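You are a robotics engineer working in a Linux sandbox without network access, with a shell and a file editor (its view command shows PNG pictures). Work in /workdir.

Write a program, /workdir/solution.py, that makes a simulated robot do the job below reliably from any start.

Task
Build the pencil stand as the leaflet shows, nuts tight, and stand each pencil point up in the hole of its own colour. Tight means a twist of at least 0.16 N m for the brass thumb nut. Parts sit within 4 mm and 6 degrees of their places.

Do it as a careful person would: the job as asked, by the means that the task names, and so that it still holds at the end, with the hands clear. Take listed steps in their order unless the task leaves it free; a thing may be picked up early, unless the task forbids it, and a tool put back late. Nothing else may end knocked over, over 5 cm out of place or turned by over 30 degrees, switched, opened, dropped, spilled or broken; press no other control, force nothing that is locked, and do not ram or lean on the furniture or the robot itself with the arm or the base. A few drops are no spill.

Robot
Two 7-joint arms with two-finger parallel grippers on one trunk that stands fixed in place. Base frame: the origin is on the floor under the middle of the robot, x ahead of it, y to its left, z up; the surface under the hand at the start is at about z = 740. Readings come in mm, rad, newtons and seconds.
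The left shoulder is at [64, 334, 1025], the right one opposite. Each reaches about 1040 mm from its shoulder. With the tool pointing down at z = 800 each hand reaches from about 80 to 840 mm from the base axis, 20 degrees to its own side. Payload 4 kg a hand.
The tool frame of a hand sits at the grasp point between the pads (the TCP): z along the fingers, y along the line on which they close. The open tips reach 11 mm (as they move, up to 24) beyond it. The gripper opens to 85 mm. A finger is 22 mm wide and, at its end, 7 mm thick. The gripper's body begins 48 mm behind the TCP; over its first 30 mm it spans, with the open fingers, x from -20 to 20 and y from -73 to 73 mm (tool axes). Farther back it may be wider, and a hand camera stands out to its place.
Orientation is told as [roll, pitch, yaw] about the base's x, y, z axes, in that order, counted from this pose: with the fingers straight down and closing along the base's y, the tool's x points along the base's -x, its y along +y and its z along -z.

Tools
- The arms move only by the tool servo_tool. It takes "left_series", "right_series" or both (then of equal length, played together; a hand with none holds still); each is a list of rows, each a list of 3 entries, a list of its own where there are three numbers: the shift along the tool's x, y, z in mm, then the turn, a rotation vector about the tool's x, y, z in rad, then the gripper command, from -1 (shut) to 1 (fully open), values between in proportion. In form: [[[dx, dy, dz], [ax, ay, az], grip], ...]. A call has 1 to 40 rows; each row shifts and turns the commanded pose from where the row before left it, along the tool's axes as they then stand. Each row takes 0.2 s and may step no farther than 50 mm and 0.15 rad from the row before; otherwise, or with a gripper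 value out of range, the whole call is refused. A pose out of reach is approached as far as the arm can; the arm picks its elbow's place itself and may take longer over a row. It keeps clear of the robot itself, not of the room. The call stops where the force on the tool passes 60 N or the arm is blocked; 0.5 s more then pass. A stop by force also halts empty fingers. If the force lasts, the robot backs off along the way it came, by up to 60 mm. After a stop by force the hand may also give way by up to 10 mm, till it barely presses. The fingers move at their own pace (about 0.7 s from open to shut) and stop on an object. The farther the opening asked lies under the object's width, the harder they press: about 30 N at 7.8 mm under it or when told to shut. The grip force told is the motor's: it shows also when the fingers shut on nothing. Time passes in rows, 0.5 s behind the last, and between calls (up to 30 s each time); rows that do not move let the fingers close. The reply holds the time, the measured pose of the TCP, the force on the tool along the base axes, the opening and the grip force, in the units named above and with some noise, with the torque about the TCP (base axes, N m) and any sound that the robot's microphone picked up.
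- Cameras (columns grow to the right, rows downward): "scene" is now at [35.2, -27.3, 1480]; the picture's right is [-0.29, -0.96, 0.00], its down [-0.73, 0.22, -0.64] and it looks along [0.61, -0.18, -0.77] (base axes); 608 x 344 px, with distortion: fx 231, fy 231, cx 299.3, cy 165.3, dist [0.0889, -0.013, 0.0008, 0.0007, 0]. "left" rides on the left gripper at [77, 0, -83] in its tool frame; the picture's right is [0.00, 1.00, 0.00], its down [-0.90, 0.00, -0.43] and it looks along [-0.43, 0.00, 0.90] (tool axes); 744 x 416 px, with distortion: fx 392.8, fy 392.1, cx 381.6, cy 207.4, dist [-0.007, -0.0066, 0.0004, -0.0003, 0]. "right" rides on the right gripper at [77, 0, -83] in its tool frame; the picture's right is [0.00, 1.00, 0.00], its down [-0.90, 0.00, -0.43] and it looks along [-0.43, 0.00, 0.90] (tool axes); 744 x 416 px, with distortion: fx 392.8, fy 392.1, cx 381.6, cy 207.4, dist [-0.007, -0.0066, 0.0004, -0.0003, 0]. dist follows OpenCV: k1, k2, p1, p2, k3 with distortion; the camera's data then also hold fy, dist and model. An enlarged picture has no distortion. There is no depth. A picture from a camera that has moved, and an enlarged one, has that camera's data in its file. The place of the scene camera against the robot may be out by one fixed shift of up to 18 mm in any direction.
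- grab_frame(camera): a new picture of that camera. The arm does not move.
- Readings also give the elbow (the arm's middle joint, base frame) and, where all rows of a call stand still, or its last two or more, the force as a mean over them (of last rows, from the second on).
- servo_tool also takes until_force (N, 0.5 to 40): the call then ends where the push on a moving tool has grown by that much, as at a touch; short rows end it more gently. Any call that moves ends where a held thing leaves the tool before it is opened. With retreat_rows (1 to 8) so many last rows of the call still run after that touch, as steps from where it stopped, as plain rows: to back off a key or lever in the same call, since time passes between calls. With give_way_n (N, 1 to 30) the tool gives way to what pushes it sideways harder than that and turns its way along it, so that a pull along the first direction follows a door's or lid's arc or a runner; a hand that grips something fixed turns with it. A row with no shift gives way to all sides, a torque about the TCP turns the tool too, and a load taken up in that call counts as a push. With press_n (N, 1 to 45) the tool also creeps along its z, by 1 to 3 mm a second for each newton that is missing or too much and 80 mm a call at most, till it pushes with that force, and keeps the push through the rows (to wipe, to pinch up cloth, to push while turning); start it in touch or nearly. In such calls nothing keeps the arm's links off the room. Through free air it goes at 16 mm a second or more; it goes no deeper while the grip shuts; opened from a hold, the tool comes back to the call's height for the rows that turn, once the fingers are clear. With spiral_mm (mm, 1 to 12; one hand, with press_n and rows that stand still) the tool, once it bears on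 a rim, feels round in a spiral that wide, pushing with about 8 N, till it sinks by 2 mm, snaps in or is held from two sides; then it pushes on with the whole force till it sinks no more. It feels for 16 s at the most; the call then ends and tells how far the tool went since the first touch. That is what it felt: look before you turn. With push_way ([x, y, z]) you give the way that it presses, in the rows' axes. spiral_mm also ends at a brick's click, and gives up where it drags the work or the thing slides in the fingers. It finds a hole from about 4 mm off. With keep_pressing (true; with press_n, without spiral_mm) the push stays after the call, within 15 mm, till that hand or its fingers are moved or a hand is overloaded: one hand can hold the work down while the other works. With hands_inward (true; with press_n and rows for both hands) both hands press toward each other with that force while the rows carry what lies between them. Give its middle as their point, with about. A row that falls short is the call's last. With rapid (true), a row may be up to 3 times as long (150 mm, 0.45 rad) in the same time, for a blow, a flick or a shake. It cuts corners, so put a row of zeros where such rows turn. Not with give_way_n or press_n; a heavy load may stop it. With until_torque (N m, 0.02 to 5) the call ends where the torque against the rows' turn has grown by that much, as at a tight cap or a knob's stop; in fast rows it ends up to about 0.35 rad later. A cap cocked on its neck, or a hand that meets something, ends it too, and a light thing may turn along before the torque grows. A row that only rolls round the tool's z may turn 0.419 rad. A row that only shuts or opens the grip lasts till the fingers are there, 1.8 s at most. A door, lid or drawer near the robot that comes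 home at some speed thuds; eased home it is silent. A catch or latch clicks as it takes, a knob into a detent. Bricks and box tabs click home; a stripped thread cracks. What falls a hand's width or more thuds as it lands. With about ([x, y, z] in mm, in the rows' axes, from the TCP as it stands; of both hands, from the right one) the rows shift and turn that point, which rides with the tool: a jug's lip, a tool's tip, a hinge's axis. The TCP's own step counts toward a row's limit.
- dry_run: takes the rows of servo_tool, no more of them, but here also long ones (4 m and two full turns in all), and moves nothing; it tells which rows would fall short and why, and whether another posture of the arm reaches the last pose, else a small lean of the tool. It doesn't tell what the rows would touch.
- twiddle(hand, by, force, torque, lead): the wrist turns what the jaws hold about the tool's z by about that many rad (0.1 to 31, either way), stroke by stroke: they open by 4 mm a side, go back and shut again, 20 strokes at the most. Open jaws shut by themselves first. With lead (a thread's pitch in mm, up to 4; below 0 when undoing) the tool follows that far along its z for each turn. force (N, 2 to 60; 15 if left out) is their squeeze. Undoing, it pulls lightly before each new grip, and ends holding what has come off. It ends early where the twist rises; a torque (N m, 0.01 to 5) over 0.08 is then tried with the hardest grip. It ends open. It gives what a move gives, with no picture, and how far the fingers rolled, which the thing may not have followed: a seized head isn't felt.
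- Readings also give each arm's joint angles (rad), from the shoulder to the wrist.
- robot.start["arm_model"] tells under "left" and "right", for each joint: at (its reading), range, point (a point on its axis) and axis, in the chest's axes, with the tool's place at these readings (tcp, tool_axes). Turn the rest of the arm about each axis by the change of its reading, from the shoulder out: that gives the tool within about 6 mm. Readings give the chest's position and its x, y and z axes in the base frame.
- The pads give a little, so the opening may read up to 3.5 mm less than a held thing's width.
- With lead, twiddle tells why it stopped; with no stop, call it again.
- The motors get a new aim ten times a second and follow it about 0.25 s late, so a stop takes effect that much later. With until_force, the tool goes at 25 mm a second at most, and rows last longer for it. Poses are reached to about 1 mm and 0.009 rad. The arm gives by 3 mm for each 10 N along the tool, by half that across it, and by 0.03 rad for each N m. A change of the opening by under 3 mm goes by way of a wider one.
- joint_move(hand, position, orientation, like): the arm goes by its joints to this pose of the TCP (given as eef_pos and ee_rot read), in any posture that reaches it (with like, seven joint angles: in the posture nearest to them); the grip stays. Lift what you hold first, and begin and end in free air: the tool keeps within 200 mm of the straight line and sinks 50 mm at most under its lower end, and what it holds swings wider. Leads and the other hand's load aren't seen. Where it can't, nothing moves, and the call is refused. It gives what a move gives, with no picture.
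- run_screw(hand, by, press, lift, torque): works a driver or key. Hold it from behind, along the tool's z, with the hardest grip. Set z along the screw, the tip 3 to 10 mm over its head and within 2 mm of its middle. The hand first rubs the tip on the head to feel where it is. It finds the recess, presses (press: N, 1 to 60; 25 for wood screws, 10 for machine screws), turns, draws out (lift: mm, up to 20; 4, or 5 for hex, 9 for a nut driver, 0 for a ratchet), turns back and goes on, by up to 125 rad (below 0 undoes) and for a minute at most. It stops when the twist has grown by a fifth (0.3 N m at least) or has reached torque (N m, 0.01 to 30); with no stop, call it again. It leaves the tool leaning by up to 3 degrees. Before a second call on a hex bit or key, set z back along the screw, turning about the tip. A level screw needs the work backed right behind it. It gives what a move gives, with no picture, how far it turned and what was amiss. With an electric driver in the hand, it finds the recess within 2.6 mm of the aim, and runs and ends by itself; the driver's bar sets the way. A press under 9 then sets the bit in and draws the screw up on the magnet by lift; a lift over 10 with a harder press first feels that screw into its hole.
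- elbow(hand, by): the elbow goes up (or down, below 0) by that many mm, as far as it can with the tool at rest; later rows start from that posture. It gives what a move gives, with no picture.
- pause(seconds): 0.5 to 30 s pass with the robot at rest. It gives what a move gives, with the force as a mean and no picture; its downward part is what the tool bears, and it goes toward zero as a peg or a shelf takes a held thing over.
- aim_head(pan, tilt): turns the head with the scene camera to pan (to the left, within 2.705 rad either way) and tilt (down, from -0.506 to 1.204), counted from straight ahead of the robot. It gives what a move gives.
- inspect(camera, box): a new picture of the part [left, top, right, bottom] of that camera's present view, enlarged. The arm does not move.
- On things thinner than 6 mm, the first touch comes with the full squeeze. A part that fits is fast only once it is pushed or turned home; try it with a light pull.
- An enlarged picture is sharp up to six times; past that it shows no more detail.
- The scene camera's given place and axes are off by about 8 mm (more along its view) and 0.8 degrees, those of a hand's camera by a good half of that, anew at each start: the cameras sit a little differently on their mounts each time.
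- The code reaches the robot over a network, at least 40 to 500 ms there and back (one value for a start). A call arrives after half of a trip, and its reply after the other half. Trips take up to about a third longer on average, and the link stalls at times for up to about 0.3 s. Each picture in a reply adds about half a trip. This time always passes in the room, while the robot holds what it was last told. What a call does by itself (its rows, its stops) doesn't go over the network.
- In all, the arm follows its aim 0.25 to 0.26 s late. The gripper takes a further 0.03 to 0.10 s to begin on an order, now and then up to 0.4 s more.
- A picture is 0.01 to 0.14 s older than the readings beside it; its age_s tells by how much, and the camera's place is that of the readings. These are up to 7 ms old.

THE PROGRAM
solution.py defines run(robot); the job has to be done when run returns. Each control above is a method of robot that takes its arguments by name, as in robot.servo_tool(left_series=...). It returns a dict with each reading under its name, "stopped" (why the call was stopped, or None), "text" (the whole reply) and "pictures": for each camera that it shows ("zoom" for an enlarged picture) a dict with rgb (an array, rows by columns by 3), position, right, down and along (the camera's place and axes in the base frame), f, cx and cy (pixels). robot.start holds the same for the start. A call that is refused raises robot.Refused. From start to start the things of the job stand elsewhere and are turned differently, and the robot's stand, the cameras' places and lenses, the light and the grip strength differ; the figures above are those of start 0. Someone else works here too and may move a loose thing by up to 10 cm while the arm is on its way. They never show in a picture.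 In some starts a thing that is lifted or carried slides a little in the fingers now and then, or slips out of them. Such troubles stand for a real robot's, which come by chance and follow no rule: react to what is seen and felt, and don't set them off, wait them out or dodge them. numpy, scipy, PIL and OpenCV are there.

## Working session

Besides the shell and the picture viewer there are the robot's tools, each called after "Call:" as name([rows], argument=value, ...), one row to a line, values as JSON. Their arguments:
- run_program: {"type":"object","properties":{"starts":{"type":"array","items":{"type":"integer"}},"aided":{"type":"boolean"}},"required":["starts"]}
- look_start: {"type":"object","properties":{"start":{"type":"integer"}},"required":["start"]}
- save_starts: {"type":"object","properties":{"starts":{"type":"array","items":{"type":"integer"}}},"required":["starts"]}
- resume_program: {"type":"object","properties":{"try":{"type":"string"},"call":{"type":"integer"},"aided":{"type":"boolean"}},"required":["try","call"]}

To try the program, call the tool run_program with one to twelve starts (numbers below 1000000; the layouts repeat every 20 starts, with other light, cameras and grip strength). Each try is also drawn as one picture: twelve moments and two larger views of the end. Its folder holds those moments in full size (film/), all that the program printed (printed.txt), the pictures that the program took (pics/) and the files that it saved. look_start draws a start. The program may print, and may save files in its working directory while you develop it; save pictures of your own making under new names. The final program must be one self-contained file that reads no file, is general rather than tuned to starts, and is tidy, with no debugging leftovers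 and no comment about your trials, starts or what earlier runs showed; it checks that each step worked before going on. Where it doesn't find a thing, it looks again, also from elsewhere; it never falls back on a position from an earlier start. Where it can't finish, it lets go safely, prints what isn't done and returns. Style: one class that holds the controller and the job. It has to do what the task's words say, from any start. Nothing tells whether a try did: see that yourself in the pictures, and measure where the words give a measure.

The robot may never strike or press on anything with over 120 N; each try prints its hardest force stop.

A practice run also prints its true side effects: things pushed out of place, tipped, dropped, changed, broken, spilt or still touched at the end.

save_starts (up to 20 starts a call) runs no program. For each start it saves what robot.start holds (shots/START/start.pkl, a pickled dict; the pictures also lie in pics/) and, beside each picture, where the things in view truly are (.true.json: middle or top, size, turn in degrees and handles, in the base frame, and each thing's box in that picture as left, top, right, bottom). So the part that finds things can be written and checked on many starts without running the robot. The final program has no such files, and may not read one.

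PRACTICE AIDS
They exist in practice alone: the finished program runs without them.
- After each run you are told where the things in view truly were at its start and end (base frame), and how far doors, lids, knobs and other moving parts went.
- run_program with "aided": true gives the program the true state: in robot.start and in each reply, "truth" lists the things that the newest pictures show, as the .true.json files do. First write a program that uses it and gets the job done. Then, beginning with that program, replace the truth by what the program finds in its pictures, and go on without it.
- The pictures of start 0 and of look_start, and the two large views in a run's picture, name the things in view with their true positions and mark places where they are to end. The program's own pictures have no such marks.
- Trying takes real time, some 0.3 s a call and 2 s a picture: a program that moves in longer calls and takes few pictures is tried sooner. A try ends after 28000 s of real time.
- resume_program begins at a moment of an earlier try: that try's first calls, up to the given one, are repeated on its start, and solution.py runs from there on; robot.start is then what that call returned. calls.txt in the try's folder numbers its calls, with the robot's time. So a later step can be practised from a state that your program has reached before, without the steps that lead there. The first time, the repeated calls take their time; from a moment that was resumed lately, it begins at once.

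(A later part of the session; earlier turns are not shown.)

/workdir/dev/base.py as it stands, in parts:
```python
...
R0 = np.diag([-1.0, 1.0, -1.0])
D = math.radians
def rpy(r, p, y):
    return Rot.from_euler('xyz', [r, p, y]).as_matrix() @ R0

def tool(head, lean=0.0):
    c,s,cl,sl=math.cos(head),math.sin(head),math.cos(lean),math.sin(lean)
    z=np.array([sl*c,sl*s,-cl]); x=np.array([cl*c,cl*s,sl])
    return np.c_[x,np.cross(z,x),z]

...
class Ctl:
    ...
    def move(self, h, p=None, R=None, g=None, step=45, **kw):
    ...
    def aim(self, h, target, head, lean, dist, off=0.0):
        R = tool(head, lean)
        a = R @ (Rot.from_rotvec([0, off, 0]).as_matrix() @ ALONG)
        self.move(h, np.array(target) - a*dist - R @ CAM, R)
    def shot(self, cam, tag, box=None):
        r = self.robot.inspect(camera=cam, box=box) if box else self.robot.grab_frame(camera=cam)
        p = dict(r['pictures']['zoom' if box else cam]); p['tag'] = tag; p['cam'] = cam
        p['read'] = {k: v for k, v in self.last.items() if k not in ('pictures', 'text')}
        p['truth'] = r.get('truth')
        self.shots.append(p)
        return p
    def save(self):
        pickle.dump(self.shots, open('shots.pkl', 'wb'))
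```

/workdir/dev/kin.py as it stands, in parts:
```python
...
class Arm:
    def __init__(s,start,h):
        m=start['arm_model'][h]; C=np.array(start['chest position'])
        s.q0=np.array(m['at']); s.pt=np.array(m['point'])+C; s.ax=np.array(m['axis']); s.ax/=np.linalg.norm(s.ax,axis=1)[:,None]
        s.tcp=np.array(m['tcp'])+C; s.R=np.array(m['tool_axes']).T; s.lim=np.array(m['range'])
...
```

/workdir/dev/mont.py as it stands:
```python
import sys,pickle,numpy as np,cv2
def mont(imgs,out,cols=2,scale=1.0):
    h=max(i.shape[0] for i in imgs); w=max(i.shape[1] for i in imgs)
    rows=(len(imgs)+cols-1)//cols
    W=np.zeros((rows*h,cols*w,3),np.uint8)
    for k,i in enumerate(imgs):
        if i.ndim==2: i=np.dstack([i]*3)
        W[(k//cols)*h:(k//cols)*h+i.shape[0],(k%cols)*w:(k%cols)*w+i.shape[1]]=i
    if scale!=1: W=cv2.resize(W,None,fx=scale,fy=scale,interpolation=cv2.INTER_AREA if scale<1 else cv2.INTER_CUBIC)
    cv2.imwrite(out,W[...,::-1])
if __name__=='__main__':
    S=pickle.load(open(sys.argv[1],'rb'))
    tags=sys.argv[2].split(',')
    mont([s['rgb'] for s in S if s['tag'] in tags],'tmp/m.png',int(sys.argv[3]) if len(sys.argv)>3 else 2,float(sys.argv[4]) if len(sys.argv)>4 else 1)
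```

View /workdir/tmp/m.png

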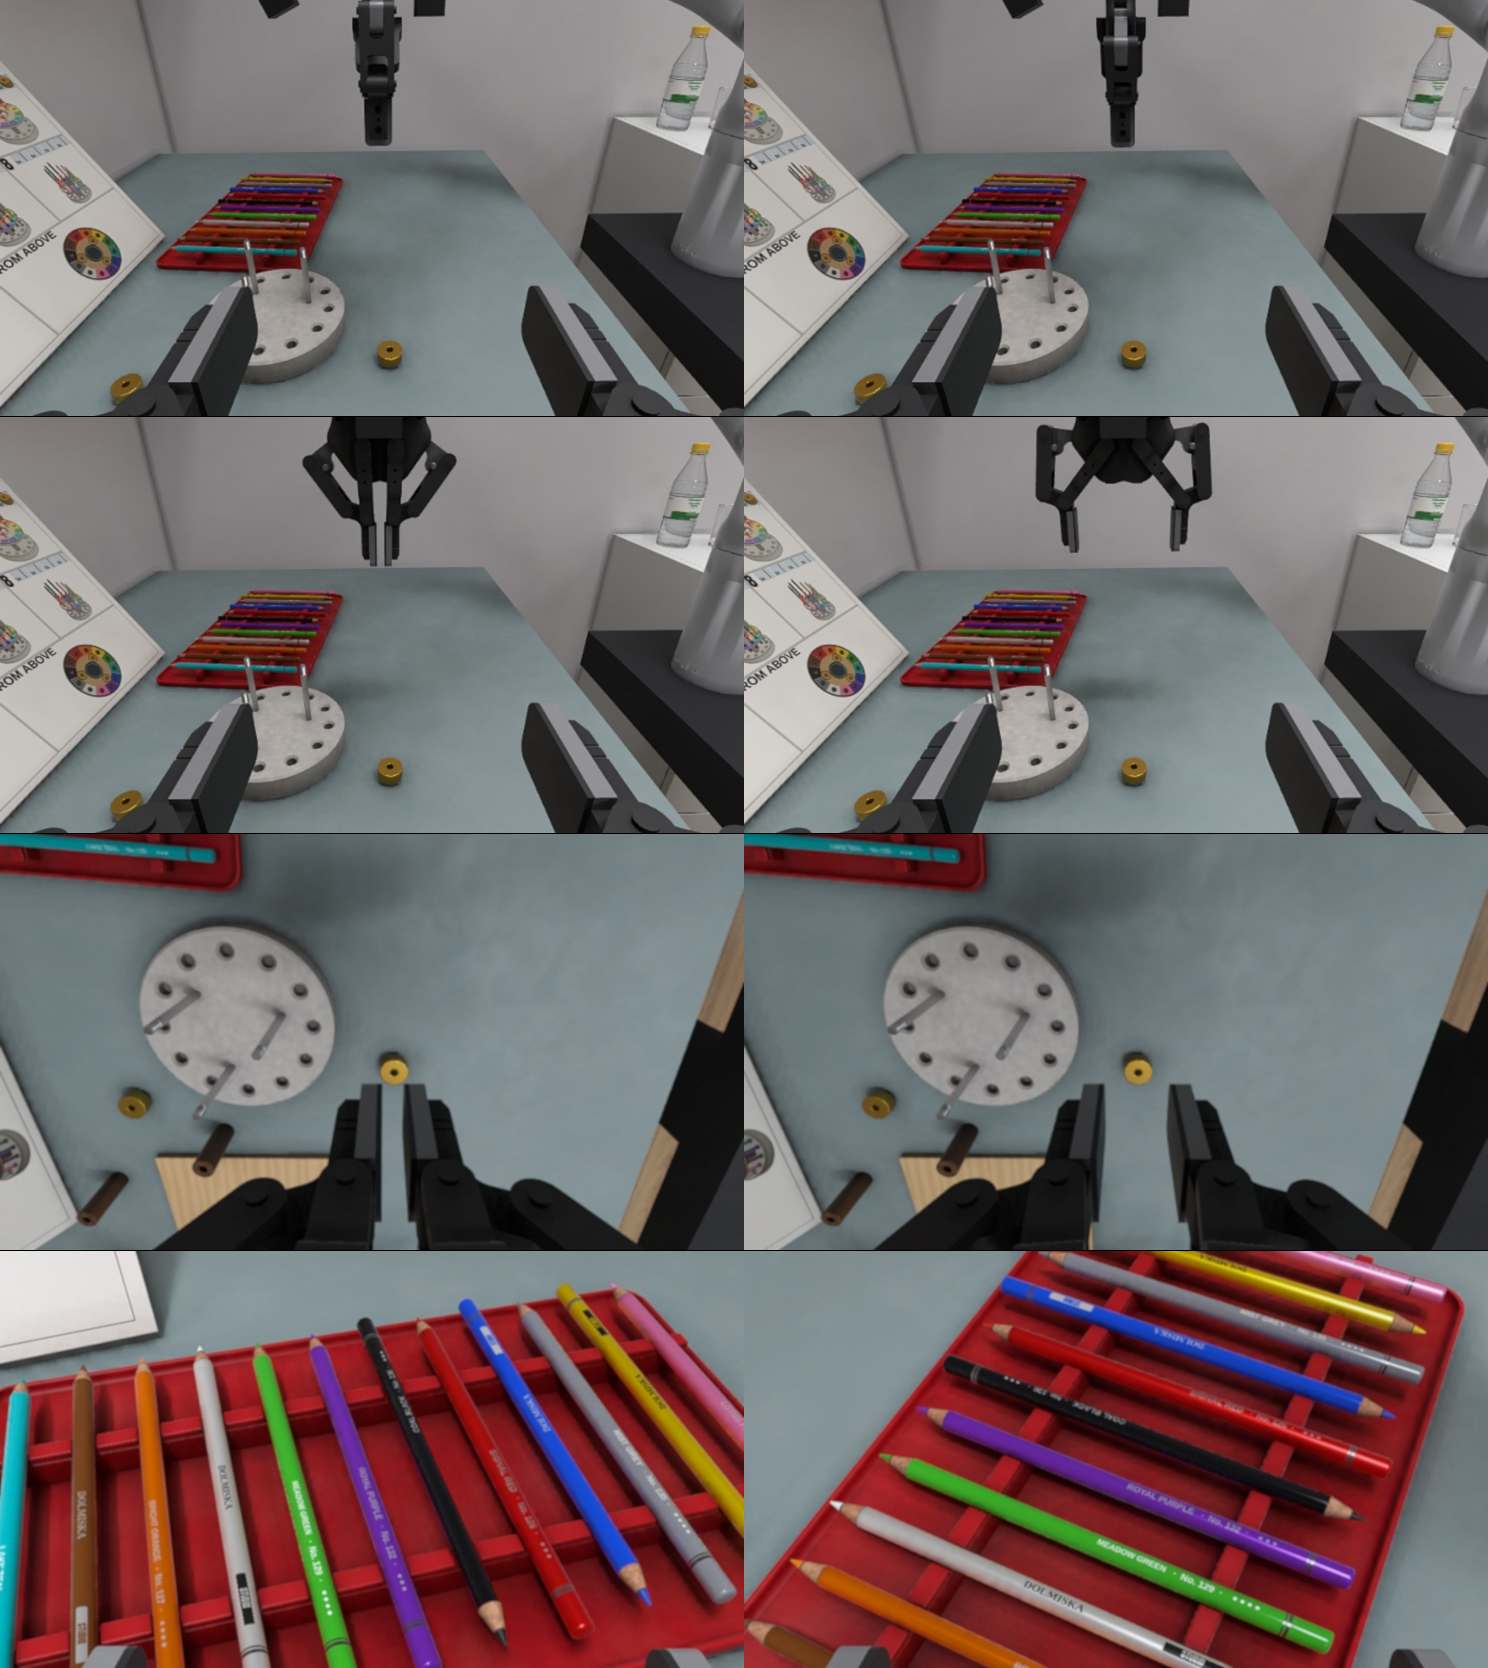

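```bash
cd /workdir; cat > dev/vis0.py <<'EOF'
import numpy as np, cv2, math, pickle
from scipy.spatial.transform import Rotation as Rot
from scipy.optimize import least_squares
from scipy.ndimage import map_coordinates
class View:
    def __init__(s,p,err=None):
        s.p=p; s.rgb=p['rgb']; s.img=cv2.GaussianBlur(p['rgb'].astype(np.float32),(0,0),0.8)
        A=np.c_[p['right'],p['down'],p['along']]; u,_,vt=np.linalg.svd(A); s.R0=u@vt; s.t0=np.array(p['position'],float)
        s.f=np.array([p['f'],p.get('fy',p['f'])]); s.c=np.array([p['cx'],p['cy']]); s.dist=p.get('dist')
        s.set(np.zeros(6) if err is None else err)
    def set(s,e):
        s.R=s.R0@Rot.from_rotvec(e[3:6]/1000).as_matrix(); s.t=s.t0+s.R0@e[:3]
        s.dc=e[6:8] if len(e)>6 else 0
    def proj(s,P):
        Q=(np.asarray(P,float)-s.t)@s.R; x=Q[...,:2]/Q[...,2:]
        if s.dist is not None:
            k1,k2,p1,p2,k3=s.dist; r=(x**2).sum(-1,keepdims=True); X,Y=x[...,:1],x[...,1:]
            x=x*(1+k1*r+k2*r*r+k3*r**3)+np.concatenate([2*p1*X*Y+p2*(r+2*X*X),p1*(r+2*Y*Y)+2*p2*X*Y],-1)
        return x*s.f+s.c+s.dc
    def ray(s,uv):
        x=(np.asarray(uv,float)-s.c-s.dc)/s.f
        return np.concatenate([x,np.ones(x.shape[:-1]+(1,))],-1)@s.R.T
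    def onz(s,uv,z):
        d=s.ray(uv); return s.t+d*((z-s.t[2])/d[...,2:])
    def sample(s,uv,img=None):
        img=s.img if img is None else img
        sh=uv.shape[:-1]; m=uv.reshape(-1,2).astype(np.float32)
        ch=[map_coordinates(img[...,k],[m[:,1],m[:,0]],order=1,mode='nearest') for k in range(img.shape[2])]
        return np.stack(ch,-1).reshape(sh+(img.shape[2],))
    def ortho(s,c,z,half,res):
        g=np.arange(-half,half+res/2,res); X,Y=np.meshgrid(g,g)
        P=np.stack([c[0]-Y,c[1]-X,np.full_like(X,z)],-1)
        uv=s.proj(P).astype(np.float32)
        return cv2.remap(s.rgb,uv[...,0],uv[...,1],cv2.INTER_LINEAR)
def circ(c,r,n=24,a0=0):
    a=a0+np.arange(n)*2*np.pi/n
    return np.array(c,float)+r*np.c_[np.cos(a),np.sin(a),0*a]
def edges(v,P,Pout,rng,sign=0,img=None):
    u=v.proj(P); n=v.proj(Pout)-u
    return u,n
def search(v,u,n,rng,sign=0):
    s=np.arange(-rng,rng+.01,.5)
    pr=v.sample(u[:,None]+n[:,None]*s[None,:,None])
    g=pr[:,2:]-pr[:,:-2]
    g=np.linalg.norm(g,axis=-1) if sign==0 else sign*g.sum(-1)/1.73
    k=np.clip(g.argmax(1),1,g.shape[1]-2); i=np.arange(len(u))
    a,b,c=g[i,k-1],g[i,k],g[i,k+1]
    d=np.clip((a-c)/(2*np.minimum(a-2*b+c,-1e-6)),-1,1)
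    h,w=v.rgb.shape[:2]
    ok=(u[:,0]>rng)&(u[:,0]<w-rng)&(u[:,1]>rng)&(u[:,1]<h-rng)
    return u+n*(s[k+1]+d*.5)[:,None],b*ok
def normals(v,P):
    u=v.proj(P); t=np.roll(u,-1,0)-np.roll(u,1,0); n=np.c_[t[:,1],-t[:,0]]; n/=np.linalg.norm(n,axis=1)[:,None]
    if ((u-u.mean(0))*n).sum()<0: n=-n
    return u,n
EOF
cat > tmp/fit_base.py <<'EOF'
import sys; sys.path.insert(0,'dev')
from vis0 import *; from mont import mont
S=pickle.load(open('runs/006_start0/shots.pkl','rb'))
V=[View(s) for s in S if s['tag']=='basez']
VR=[View(s) for s in S if s['tag']=='base']
# initial: pocket blobs
def pockets(x): 
    a=x[3]+np.arange(12)*np.pi/6
    return np.c_[x[0]+x[4]*np.cos(a),x[1]+x[4]*np.sin(a),np.full(12,x[2])]
x=np.r_[612,-211,765,0,56,6,np.zeros(6)]
obs=[]
for v in V:
    g=v.img.mean(2); sc=v.f[0]/230
    d=cv2.GaussianBlur(g,(0,0),7*sc)-cv2.GaussianBlur(g,(0,0),2.5*sc)
    u=v.proj(pockets(x)); o=[]
    for p in u:
        x0,y0=int(max(0,p[0]-30)),int(max(0,p[1]-30)); w=d[y0:y0+60,x0:x0+60]; k=np.unravel_index(w.argmax(),w.shape); o.append([x0+k[1],y0+k[0]])
    obs.append(np.array(o,float))
def res(x):
    r=[]
    for v,o in zip(V,obs): v.set(x[6:]); r.append((v.proj(pockets(x))-o).ravel())
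    return np.concatenate(r+[x[6:]*.01])
x=least_squares(res,x,loss='soft_l1').x; print(x.round(2))
for allv,extra in ((V,0),(V+VR,2)):
  x=np.r_[x[:12],np.zeros(extra)]
  for rng in (4,3,2,2):
    M=[]
    for v in allv:
        v.set(x[6:])
        for k,c in enumerate(pockets(x)):
            u,n=normals(v,circ(c,x[5])); e,w=search(v,u,n,rng,1); M.append((v,k,e,n,w))
    def res(x):
        for v in allv: v.set(x[6:])
        C=pockets(x)
        return np.concatenate([((v.proj(circ(C[k],x[5]))-e)*n).sum(1)*np.minimum(w/4,1) for v,k,e,n,w in M])
    r=least_squares(res,x,loss='cauchy',f_scale=.4); x=r.x
    print(x.round(3),np.median(np.abs(r.fun)))
  if not extra: np.save('tmp/err0r.npy',x[6:12])
out=[]
for v in V:
    v.set(np.load('tmp/err0r.npy')); im=cv2.resize(v.rgb,None,fx=1,fy=1).copy()
    for c in pockets(x):
        for p in v.proj(circ(c,x[5])): im[int(np.clip(round(p[1]),0,415)),int(np.clip(round(p[0]),0,743))]=(255,0,0)
    out.append(im)
mont([V[0].ortho([612,-211],x[2],80,.2),V[2].ortho([612,-211],x[2],80,.2)],'tmp/m.png')
EOF
python3 tmp/fit_base.py
```

```text
[ 610.83 -209.67  766.01   -0.     56.9   -14.41   -2.84    5.02   -4.54
   10.31   -4.28   -5.86]
[ 6.10921e+02 -2.09613e+02  7.66185e+02  1.30000e-02  5.45250e+01
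 -1.37570e+01 -1.70200e+00  4.56000e+00  3.66100e+00  1.29440e+01
 -7.18200e+00 -2.26950e+01] 0.3149687924600547
[ 6.10950e+02 -2.09728e+02  7.66249e+02  2.60000e-02  5.49610e+01
 -1.37390e+01  3.89000e-01  5.56900e+00  1.35500e+00  1.58950e+01
 -1.48660e+01 -3.29480e+01] 0.2061480028393113
[ 6.10882e+02 -2.09843e+02  7.66196e+02  2.70000e-02  5.36710e+01
 -1.33620e+01  1.08300e+00  5.55700e+00  6.54600e+00  1.83150e+01
 -1.73430e+01 -3.35410e+01] 0.1298740363368543
[ 6.10864e+02 -2.09941e+02  7.66207e+02  2.80000e-02  5.26090e+01
 -1.30560e+01  1.65500e+00  4.92500e+00  1.07690e+01  1.76400e+01
 -1.91660e+01 -3.38300e+01] 0.13285110650266335
[ 6.11374e+02 -2.10002e+02  7.66238e+02  3.40000e-02  5.32790e+01
 -1.31340e+01  3.06400e+00  4.28500e+00  6.91800e+00  1.41110e+01
 -2.21870e+01 -4.24810e+01  1.53400e+00 -1.80000e-01] 0.34976195479880745
[ 6.11676e+02 -2.10028e+02  7.66449e+02  3.50000e-02  5.47200e+01
 -1.34550e+01  3.28000e+00  4.15000e+00  7.50000e-02  1.04700e+01
 -2.14610e+01 -4.37300e+01  2.36300e+00 -1.16000e-01] 0.24719583574970175
[ 6.11779e+02 -2.10051e+02  7.66434e+02  3.60000e-02  5.40250e+01
 -1.32330e+01  3.44100e+00  3.91300e+00  2.77700e+00  1.08260e+01
 -2.20040e+01 -4.58160e+01  2.43300e+00  8.10000e-02] 0.1721077342496788
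[ 6.11790e+02 -2.10028e+02  7.66418e+02  3.90000e-02  5.36610e+01
 -1.31170e+01  3.46700e+00  4.18300e+00  4.09300e+00  1.22970e+01
 -2.22440e+01 -4.85410e+01  2.32900e+00  3.08000e-01] 0.1740223422312104
```

```bash
cd /workdir; sed -i "s/x=least_squares(res,x,loss='soft_l1').x; print(x.round(2))/x=least_squares(res,x,loss='soft_l1').x; x[5]=6; np.set_printoptions(suppress=True,linewidth=200); print(x.round(2))/" tmp/fit_base.py; python3 tmp/fit_base.py
```

```text
[ 610.83 -209.67  766.01   -0.     56.9     6.     -2.84    5.02   -4.54   10.31   -4.28   -5.86]
[ 610.543 -209.734  765.805   -0.002   58.876    5.717   -2.78     6.017  -12.99    11.98    -4.727   -7.593] 1.0627798027642994
[ 610.743 -209.884  766.943    0.022   59.264    5.676   -2.236    2.664  -16.096   -0.622   -4.431  -31.373] 1.0875508845999993
[ 610.793 -210.03   766.509    0.025   61.247    6.008   -0.471    5.177  -24.317    5.816  -11.25   -34.262] 0.7688134403713245
[ 610.916 -210.002  767.007    0.019   61.317    5.867   -1.962    2.734  -24.847   -2.863   -6.338  -28.222] 0.8136488634590295
[ 611.06  -209.967  766.745    0.021   57.454    5.407   -1.825    1.362   -9.078    0.958   -7.866  -30.046   -0.91    -1.698] 1.100325778088592
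[ 611.692 -209.902  765.224   -0.001   56.413    4.791   -2.888    0.119   -4.662   -6.359   -4.769   -8.757   -0.515   -0.374] 0.5734998849743754
[ 611.806 -209.949  764.908   -0.001   56.423    4.682   -2.971    0.634   -4.438   -5.487   -4.19    -8.442   -0.449   -0.074] 0.29894294275133965
[ 611.809 -209.955  764.883   -0.001   56.471    4.689   -3.012    0.673   -4.598   -5.492   -4.101   -8.144   -0.483   -0.028] 0.29213254432429103
```

View /workdir/tmp/m.png

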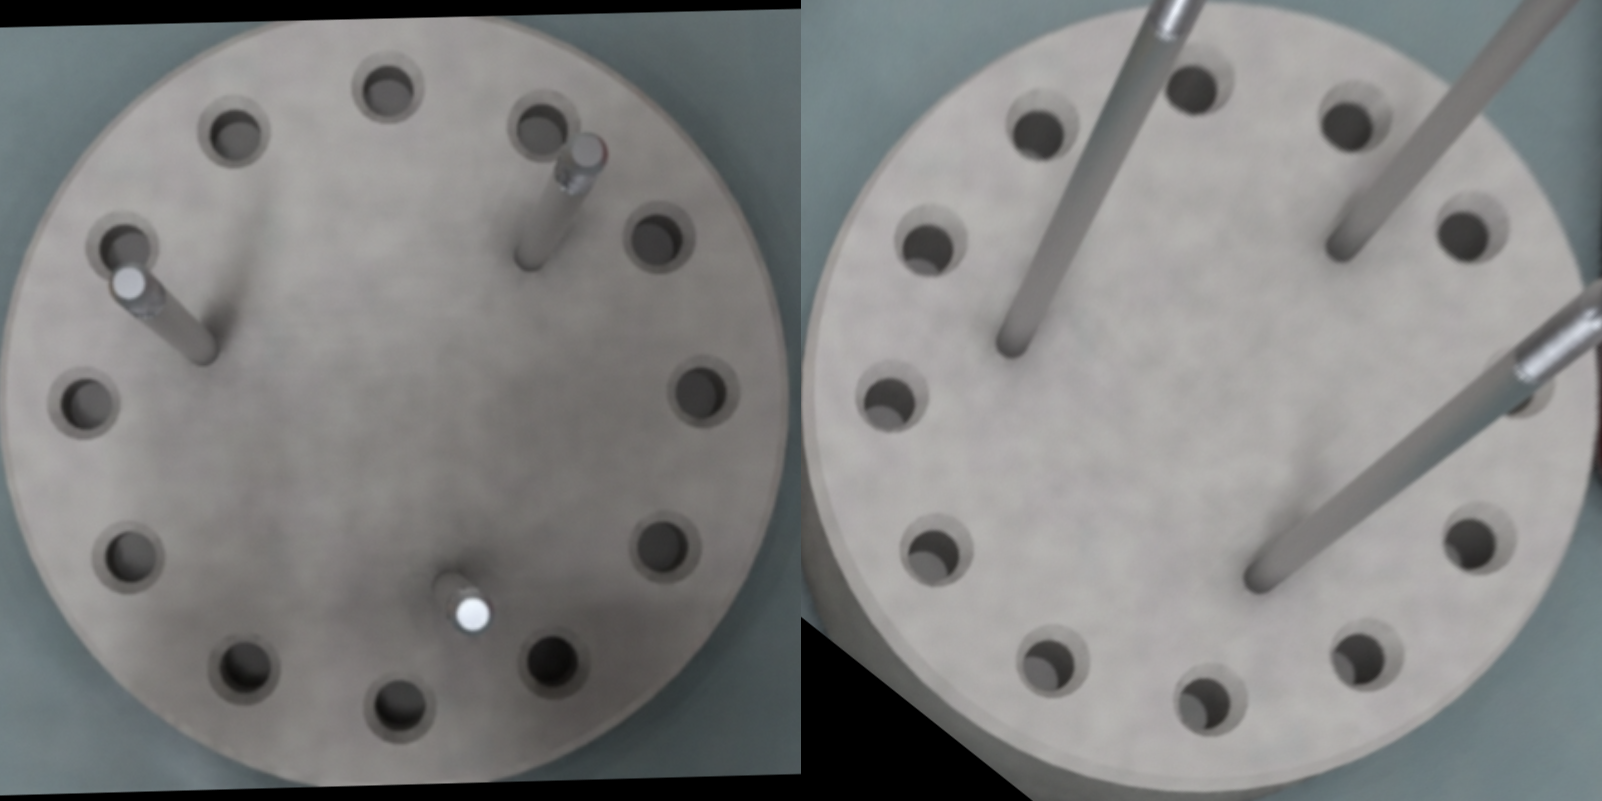

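```bash
cd /workdir; sed -i "s/x\[5\]=6;/x[5]=4.6;/; s/(V,0),(V+VR,2)/(V,0),(VR,0),(V+VR,2)/" tmp/fit_base.py; sed -i "s/if not extra: np.save/if allv is V: np.save/" tmp/fit_base.py; python3 tmp/fit_base.py
```

```text
[ 610.83 -209.67  766.01   -0.     56.9     4.6    -2.84    5.02   -4.54   10.31   -4.28   -5.86]
[ 611.716 -209.952  764.974   -0.002   56.511    4.618   -3.09     1.331   -4.434   -2.868   -2.977   -7.714] 0.33249680034480533
[ 611.808 -209.943  764.975    0.002   56.398    4.659   -2.69     0.897   -4.25    -4.408   -4.476  -11.324] 0.30178279869559965
[ 611.805 -209.947  764.962    0.002   56.44     4.666   -2.755    0.935   -4.41    -4.324   -4.235  -10.943] 0.29887754576531766
[ 611.806 -209.946  764.963    0.002   56.437    4.666   -2.744    0.931   -4.4     -4.339   -4.286  -10.938] 0.2986456812638939
[ 611.769 -209.977  764.744   -0.003   56.       4.723   -2.843   -0.038   -2.913   -7.91    -3.665   -6.265] 0.31631742524881373
[ 611.777 -209.984  764.723   -0.003   56.08     4.737   -2.848    0.011   -3.228   -7.836   -3.616   -6.47 ] 0.31845438151198874
[ 611.756 -209.991  764.696   -0.004   56.011    4.744   -2.921    0.003   -2.958   -7.825   -3.352   -5.767] 0.3071225498734856
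[ 611.757 -209.991  764.696   -0.004   56.027    4.744   -2.916    0.004   -3.018   -7.844   -3.374   -5.843] 0.30890912270925047
[ 611.804 -209.958  764.886   -0.001   56.427    4.693   -2.939    0.579   -4.472   -5.742   -4.39    -8.74    -0.506   -0.062] 0.33384633603556557
[ 611.812 -209.952  764.89    -0.001   56.473    4.688   -2.994    0.687   -4.617   -5.408   -4.174   -8.435   -0.487   -0.042] 0.30052982832870406
[ 611.809 -209.955  764.883   -0.001   56.467    4.689   -3.009    0.676   -4.584   -5.475   -4.114   -8.156   -0.483   -0.029] 0.2936327101739728
[ 611.809 -209.955  764.883   -0.001   56.465    4.688   -3.01     0.675   -4.575   -5.476   -4.106   -8.16    -0.482   -0.03 ] 0.2934757369189268
```

```bash
cd /workdir; cat >> tmp/fit_base.py <<'EOF'
print('per view')
for v in V+VR:
    v.set(x[6:]); C=pockets(x); rows=[]
    for k,c in enumerate(C):
        u,n=normals(v,circ(c,x[5])); e,w=search(v,u,n,2,1)
        d=((e-u)*n).sum(1); ok=w>3
        if ok.sum()>18:
            A=np.c_[n,np.ones(len(n))][ok]; sol=np.linalg.lstsq(A,d[ok],rcond=None)[0]; rows.append(np.r_[u.mean(0),sol,np.std(d[ok]-A@sol)])
    rows=np.array(rows); A=np.c_[np.ones(len(rows)),(rows[:,:2]-rows[:,:2].mean(0))/1000]
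    print(v.p['tag'],v.f,v.c,len(rows),np.median(rows[:,2:],0).round(2),np.linalg.lstsq(A,rows[:,2:4],rcond=None)[0][1:].ravel().round(1))
EOF
python3 tmp/fit_base.py | tail -13
```

```text
per view
basez [692.4 692.4] [374.5 279.4] 12 [-0.37  0.2  -0.03  0.13] [0.8 0.6 0.2 1.2]
basez [692.4 692.4] [374.5 279.4] 12 [ 0.08 -0.54 -0.05  0.12] [ 1.  -0.7  0.3  1. ]
basez [692.4 692.4] [374.5 279.4] 11 [-0.43  0.32  0.07  0.31] [ 0.7 -1.6 -0.1  3.2]
basez [692.4 692.4] [374.5 279.4] 12 [ 0.29 -0.11 -0.07  0.12] [-0.2  0.3  0.  -0.3]
basez [692.4 692.4] [374.5 279.4] 11 [-0.16  0.12  0.06  0.36] [ 0.7  0.1 -0.  -0.7]
basez [692.4 692.4] [374.5 279.4] 12 [ 0.57  0.41 -0.12  0.14] [ 0.2  0.9 -1.8  0.9]
base [392.8 392.1] [381.6 207.4] 12 [-0.2   0.53  0.45  0.39] [-6.2  2.5  1.1 -3.3]
base [392.8 392.1] [381.6 207.4] 12 [ 0.38 -0.16  0.58  0.34] [-4.9 -1.   0.4 -6.4]
base [392.8 392.1] [381.6 207.4] 12 [-0.25  0.1  -0.02  0.25] [-0.4 -0.2  0.6  5.1]
base [392.8 392.1] [381.6 207.4] 12 [-0.14  0.01  0.47  0.31] [-5.7  0.6 -1.8 -6. ]
base [392.8 392.1] [381.6 207.4] 11 [-0.06  0.21  0.19  0.29] [ 0.  -1.6 -1.9  5.8]
base [392.8 392.1] [381.6 207.4] 12 [ 0.19 -0.09 -0.02  0.31] [-2.5  1.2 -1.   1.5]
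```

```bash
cd /workdir; cat dev/base.py > solution.py; cat >> solution.py <<'EOF'
def run(robot):
    c = Ctl(robot)
    Z = [170, 50, 590, 285]
    c.move('right', [500, -450, 1050], tool(D(-90)))
    c.move('left', [420, 150, 1050], tool(D(-90)))
    c.move('left', [500, 200, 1050], tool(0, D(20)))
    c.shot('left', 'full', [0, 0, 744, 416]); c.shot('left', 'full')
    G = np.array([630, 168, 768.])
    for head, lean, d in ((0,25,230),(60,25,230),(0,55,230),(-70,25,230),(-50,55,230)):
        c.aim('left', G, D(head), D(lean), d, D(6))
        c.shot('left', 'ringz', Z)
    N = np.array([560, -22, 755.])
    for head, lean, d in ((-20,35,220),(-50,70,220)):
        c.aim('left', N, D(head), D(lean), d, D(6))
        c.shot('left', 'nut'); c.shot('left', 'nutz', [310, 120, 450, 200])
    N = np.array([656, 45, 773.])
    for head, lean, d in ((-20,35,220),(-50,70,220)):
        c.aim('left', N, D(head), D(lean), d, D(6))
        c.shot('left', 'spz', [240, 90, 520, 246])
    N = np.array([796, 99, 782.])
    for head, lean, d in ((-10,35,260),(-30,70,260)):
        c.aim('left', N, D(head), D(lean), d, D(6))
        c.shot('left', 'cupz', [240, 90, 520, 246])
    N = np.array([612, -211, 782.])
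    for head, lean, d in ((-45,50,260),(-60,75,300)):
        c.aim('left', N, D(head), D(lean), d, D(6))
        c.shot('left', 'basel', Z)
    c.move('left', [450, 100, 1080], tool(D(-70), D(90)))
    c.move('left', [450, 60, 1130], tool(D(-90), D(105)))
    c.move('right', [450, -250, 1020], tool(D(0), 0))
    c.shot('left', 'grip')
    c.move('right', R=tool(D(-90)))
    for g in (1, -0.6):
        c.move('right', g=g)
        c.shot('left', 'grip')
    c.move('right', R=tool(D(90)))
    c.shot('left', 'grip')
    c.save()
EOF
```

```text
(no output)
```

Call:
run_program(starts=[0], aided=true)

```text
start 0: the program ran to its end; ended at 73 s after 44 calls; force stops 0; side effects: none; picture: runs/007_start0/film.png
truly, at the start (base frame, mm): stone stand base middle [612.0, -211.0, 786.0], turned -90.0 degrees; walnut spacer middle [656.0, 45.0, 773.0], turned 45.0 degrees; walnut spacer middle [766.0, -34.0, 765.0], turned -28.0 degrees; walnut spacer middle [650.0, -94.0, 765.0], turned -180.0 degrees; colour wheel ring middle [630.0, 168.0, 764.0], turned -15.0 degrees; teal brush cup middle [796.0, 99.0, 782.0], turned 91.0 degrees; signal red pencil middle [681.0, -507.0, 760.0], turned 175.0 degrees; bright orange pencil middle [694.0, -383.0, 760.0], turned 175.0 degrees; canary yellow pencil middle [679.0, -582.0, 760.0], turned -5.0 degrees; meadow green pencil middle [688.0, -433.0, 760.0], turned 175.0 degrees; lake teal pencil middle [699.0, -333.0, 760.0], turned 175.0 degrees; true blue pencil middle [683.0, -533.0, 760.0], turned -5.0 degrees; royal purple pencil middle [686.0, -458.0, 760.0], turned 175.0 degrees; lotus pink pencil middle [675.0, -607.0, 760.0], turned 175.0 degrees; chalk white pencil middle [694.0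, -408.0, 760.0], turned 175.0 degrees; mist grey pencil middle [677.0, -557.0, 760.0], turned 175.0 degrees
truly, at the end (base frame, mm): stone stand base middle [612.0, -211.0, 786.0], turned -90.0 degrees; walnut spacer middle [656.0, 45.0, 773.0], turned 45.0 degrees; walnut spacer middle [766.0, -34.0, 765.0], turned -28.0 degrees; walnut spacer middle [650.0, -94.0, 765.0], turned -180.0 degrees; colour wheel ring middle [630.0, 168.0, 764.0], turned -15.0 degrees; teal brush cup middle [796.0, 99.0, 782.0], turned 91.0 degrees; signal red pencil middle [681.0, -507.0, 760.0], turned 175.0 degrees; bright orange pencil middle [694.0, -383.0, 760.0], turned 175.0 degrees; canary yellow pencil middle [679.0, -582.0, 760.0], turned -5.0 degrees; meadow green pencil middle [688.0, -433.0, 760.0], turned 175.0 degrees; lake teal pencil middle [699.0, -333.0, 760.0], turned 175.0 degrees; true blue pencil middle [683.0, -533.0, 760.0], turned -5.0 degrees; royal purple pencil middle [686.0, -458.0, 760.0], turned 175.0 degrees; lotus pink pencil middle [675.0, -607.0, 760.0], turned 175.0 degrees; chalk white pencil middle [694.0, -408.0, 760.0], turned 175.0 degrees; mist grey pencil middle [677.0, -557.0, 760.0], turned 175.0 degrees
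left to [490.1   3.4 854.8] at [ 4.907e+02 -3.000e-01  8.537e+02] rot err 0.004 None t 27.1 []
left to [484.   68.6 794.1] at [482.2  71.2 795.5] rot err 0.0051 None t 30.9 []
left to [ 528.5 -127.5  893.6] at [ 531.7 -129.7  891.3] rot err 0.0021 None t 48.0 []
left to [ 450.  100. 1080.] at [ 448.6  104.1 1079.4] rot err 0.0049 None t 53.3 []
```

```bash
cd /workdir; python3 dev/mont.py runs/007_start0/shots.pkl ringz,nutz,spz,cupz,full 3 0.72
```

```text
(no output)
```

View /workdir/tmp/m.png

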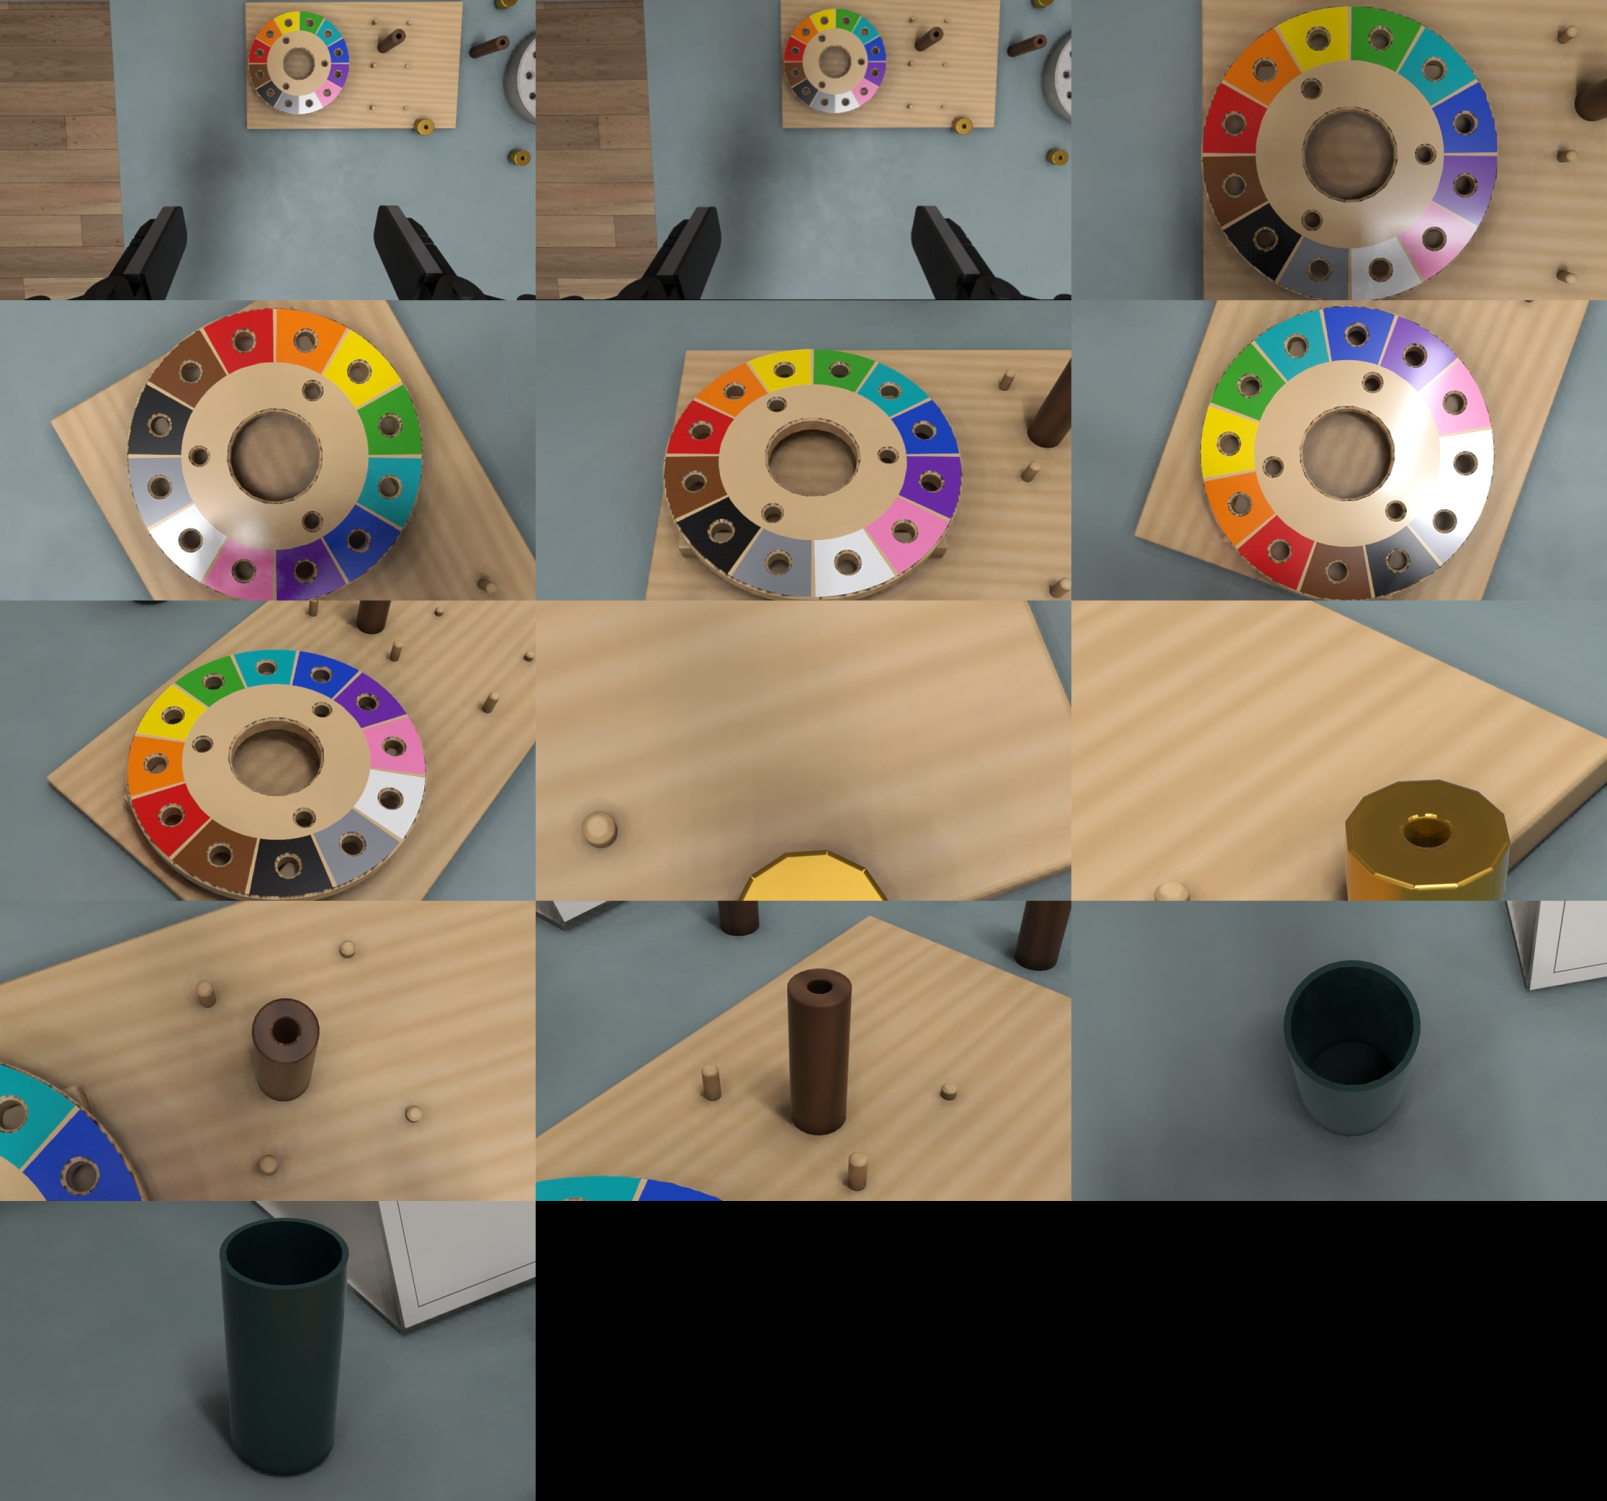

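```bash
cd /workdir; cat > tmp/grip.py <<'EOF'
import sys; sys.path.insert(0,'dev')
from vis0 import *; from mont import mont
from base import rpy
S=pickle.load(open('runs/007_start0/shots.pkl','rb'))
G=[s for s in S if s['tag']=='grip']
out=[]
for k,s in enumerate(G[:3]):
    v=View(s); p=np.array(s['read']['right_eef_pos']); R=rpy(*s['read']['right_ee_rot'])
    a=np.arange(-120,120,.5); z=np.arange(-260,40,.5); A,Z=np.meshgrid(a,z)
    ax=R[:,0] if k==0 else R[:,1]
    P=p+A[...,None]*ax+Z[...,None]*R[:,2]
    uv=v.proj(P).astype(np.float32); im=cv2.remap((255*(v.rgb/255.)**.6).astype(np.uint8),uv[...,0],uv[...,1],cv2.INTER_CUBIC)
    for t in range(-120,121,20): cv2.line(im,(int((t+120)*2),0),(int((t+120)*2),600),(255,255,0) if t else (255,0,0),1); cv2.putText(im,str(t),(int((t+120)*2)+1,595),0,.35,(0,0,255))
    for t in range(-260,41,20): cv2.line(im,(0,int((t+260)*2)),(480,int((t+260)*2)),(255,255,0) if t else (255,0,0),1); cv2.putText(im,str(t),(0,int((t+260)*2)-2),0,.4,(0,0,255))
    out.append(im); print(v.t,p)
mont(out,'tmp/m.png',3)
EOF
python3 tmp/grip.py
```

```text
[ 451.2  159.7 1183. ] [ 448.9 -248.9 1017.6]
[ 451.2  159.6 1183. ] [ 449.2 -249.6 1020.2]
[ 451.2  159.6 1183. ] [ 449.2 -249.6 1020.3]
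```

View /workdir/tmp/m.png

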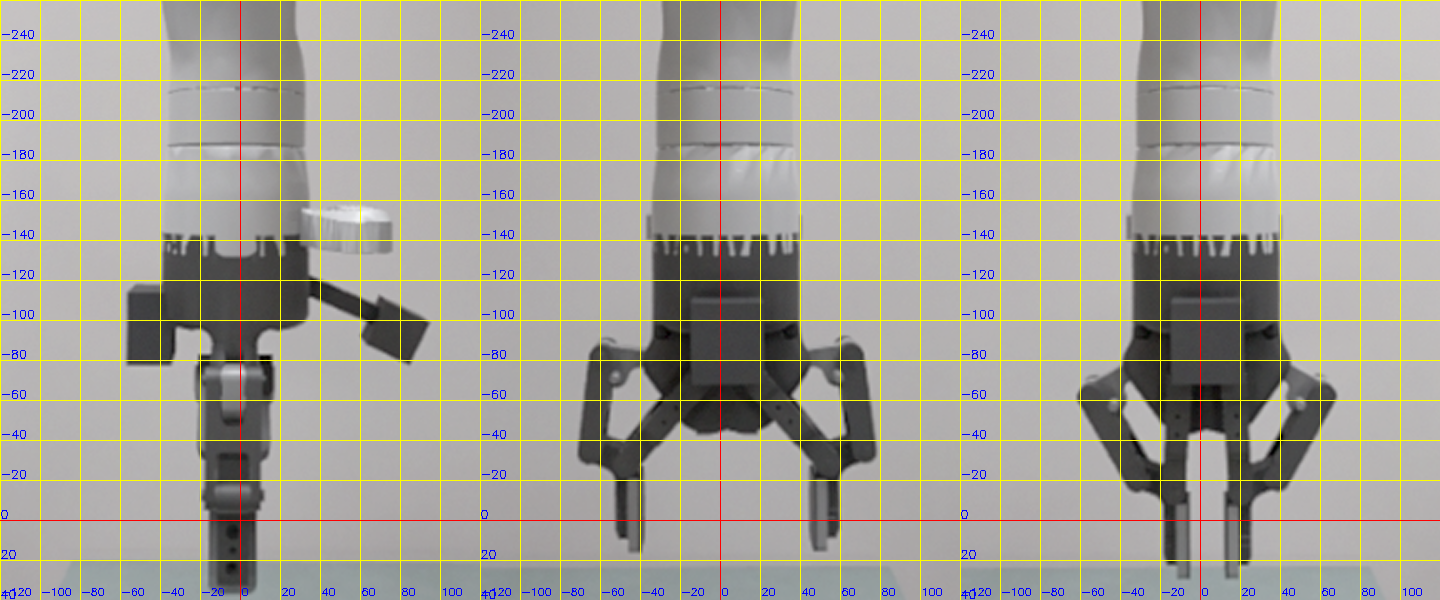

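```bash
cd /workdir; cat > tmp/fit_ring.py <<'EOF'
import sys; sys.path.insert(0,'dev')
from vis0 import *; from mont import mont
np.set_printoptions(suppress=True,linewidth=200)
S=pickle.load(open('runs/007_start0/shots.pkl','rb'))
V=[View(s) for s in S if s['tag']=='ringz']
# x,y,z,yaw,Rhole,rhole,Rinner(paint), err6
def circles(x):
    a=x[3]+np.arange(12)*np.pi/6
    C=[(np.r_[x[0]+x[4]*np.cos(t),x[1]+x[4]*np.sin(t),x[2]],x[5],24) for t in a]
    return C+[(x[:3],x[6],96)]
x=np.r_[630,168,768,np.radians(15),56.5,5.6,45,np.zeros(6)]
for rng in (16,12,8,5,3,2,2):
    M=[]
    for v in V:
        v.set(x[7:])
        for k,(c,r,m) in enumerate(circles(x)):
            if rng>7 and k<12: continue
            u,n=normals(v,circ(c,r,m)); e,w=search(v,u,n,rng,0); M.append((v,k,e,n,w))
    def res(y):
        for v in V: v.set(y[7:])
        C=circles(y)
        return np.concatenate([((v.proj(circ(*C[k]))-e)*n).sum(1)*np.minimum(w/8,1) for v,k,e,n,w in M]+[(y-x)*.05])
    r=least_squares(res,x,loss='cauchy',f_scale=rng/5); x=r.x
    print(x.round(3),np.median(np.abs(r.fun)))
np.save('tmp/err0l.npy',x[7:])
for v in V: v.set(x[7:])
mont([V[1].ortho(x[:2],x[2],75,.18),V[2].ortho(x[:2],x[2],75,.18)],'tmp/m.png')
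EOF
python3 tmp/fit_ring.py
```

```text
[629.337 167.075 767.75    0.262  56.5     5.6    45.529 -11.935  -3.185 -14.034  -5.114  39.119 -12.237] 0.7838162752009264
[629.229 166.966 767.413   0.262  56.5     5.6    48.205  -1.671  -1.047 -28.721  -0.616  -4.824   3.751] 0.15123461152291623
[629.221 166.962 767.435   0.262  56.5     5.6    48.492  -0.927  -1.064 -30.257  -1.178  -7.407   0.913] 0.12685193190625502
[629.22  166.954 767.568   0.262  59.164   4.811  48.703  -1.538  -1.554 -31.643  -3.415  -5.297   2.864] 0.6678999068233605
[629.218 166.955 767.603   0.261  60.766   4.872  49.2    -1.855  -1.377 -34.308  -3.529  -4.244   3.423] 0.3113920995197304
[629.195 166.958 767.421   0.264  61.602   5.112  49.577  -1.184  -0.521 -36.02   -1.155  -6.58    1.242] 0.3578370237814432
[629.205 166.963 767.332   0.264  61.589   5.343  49.329  -1.185  -0.386 -34.574  -0.234  -6.534   0.895] 0.323289249103919
```

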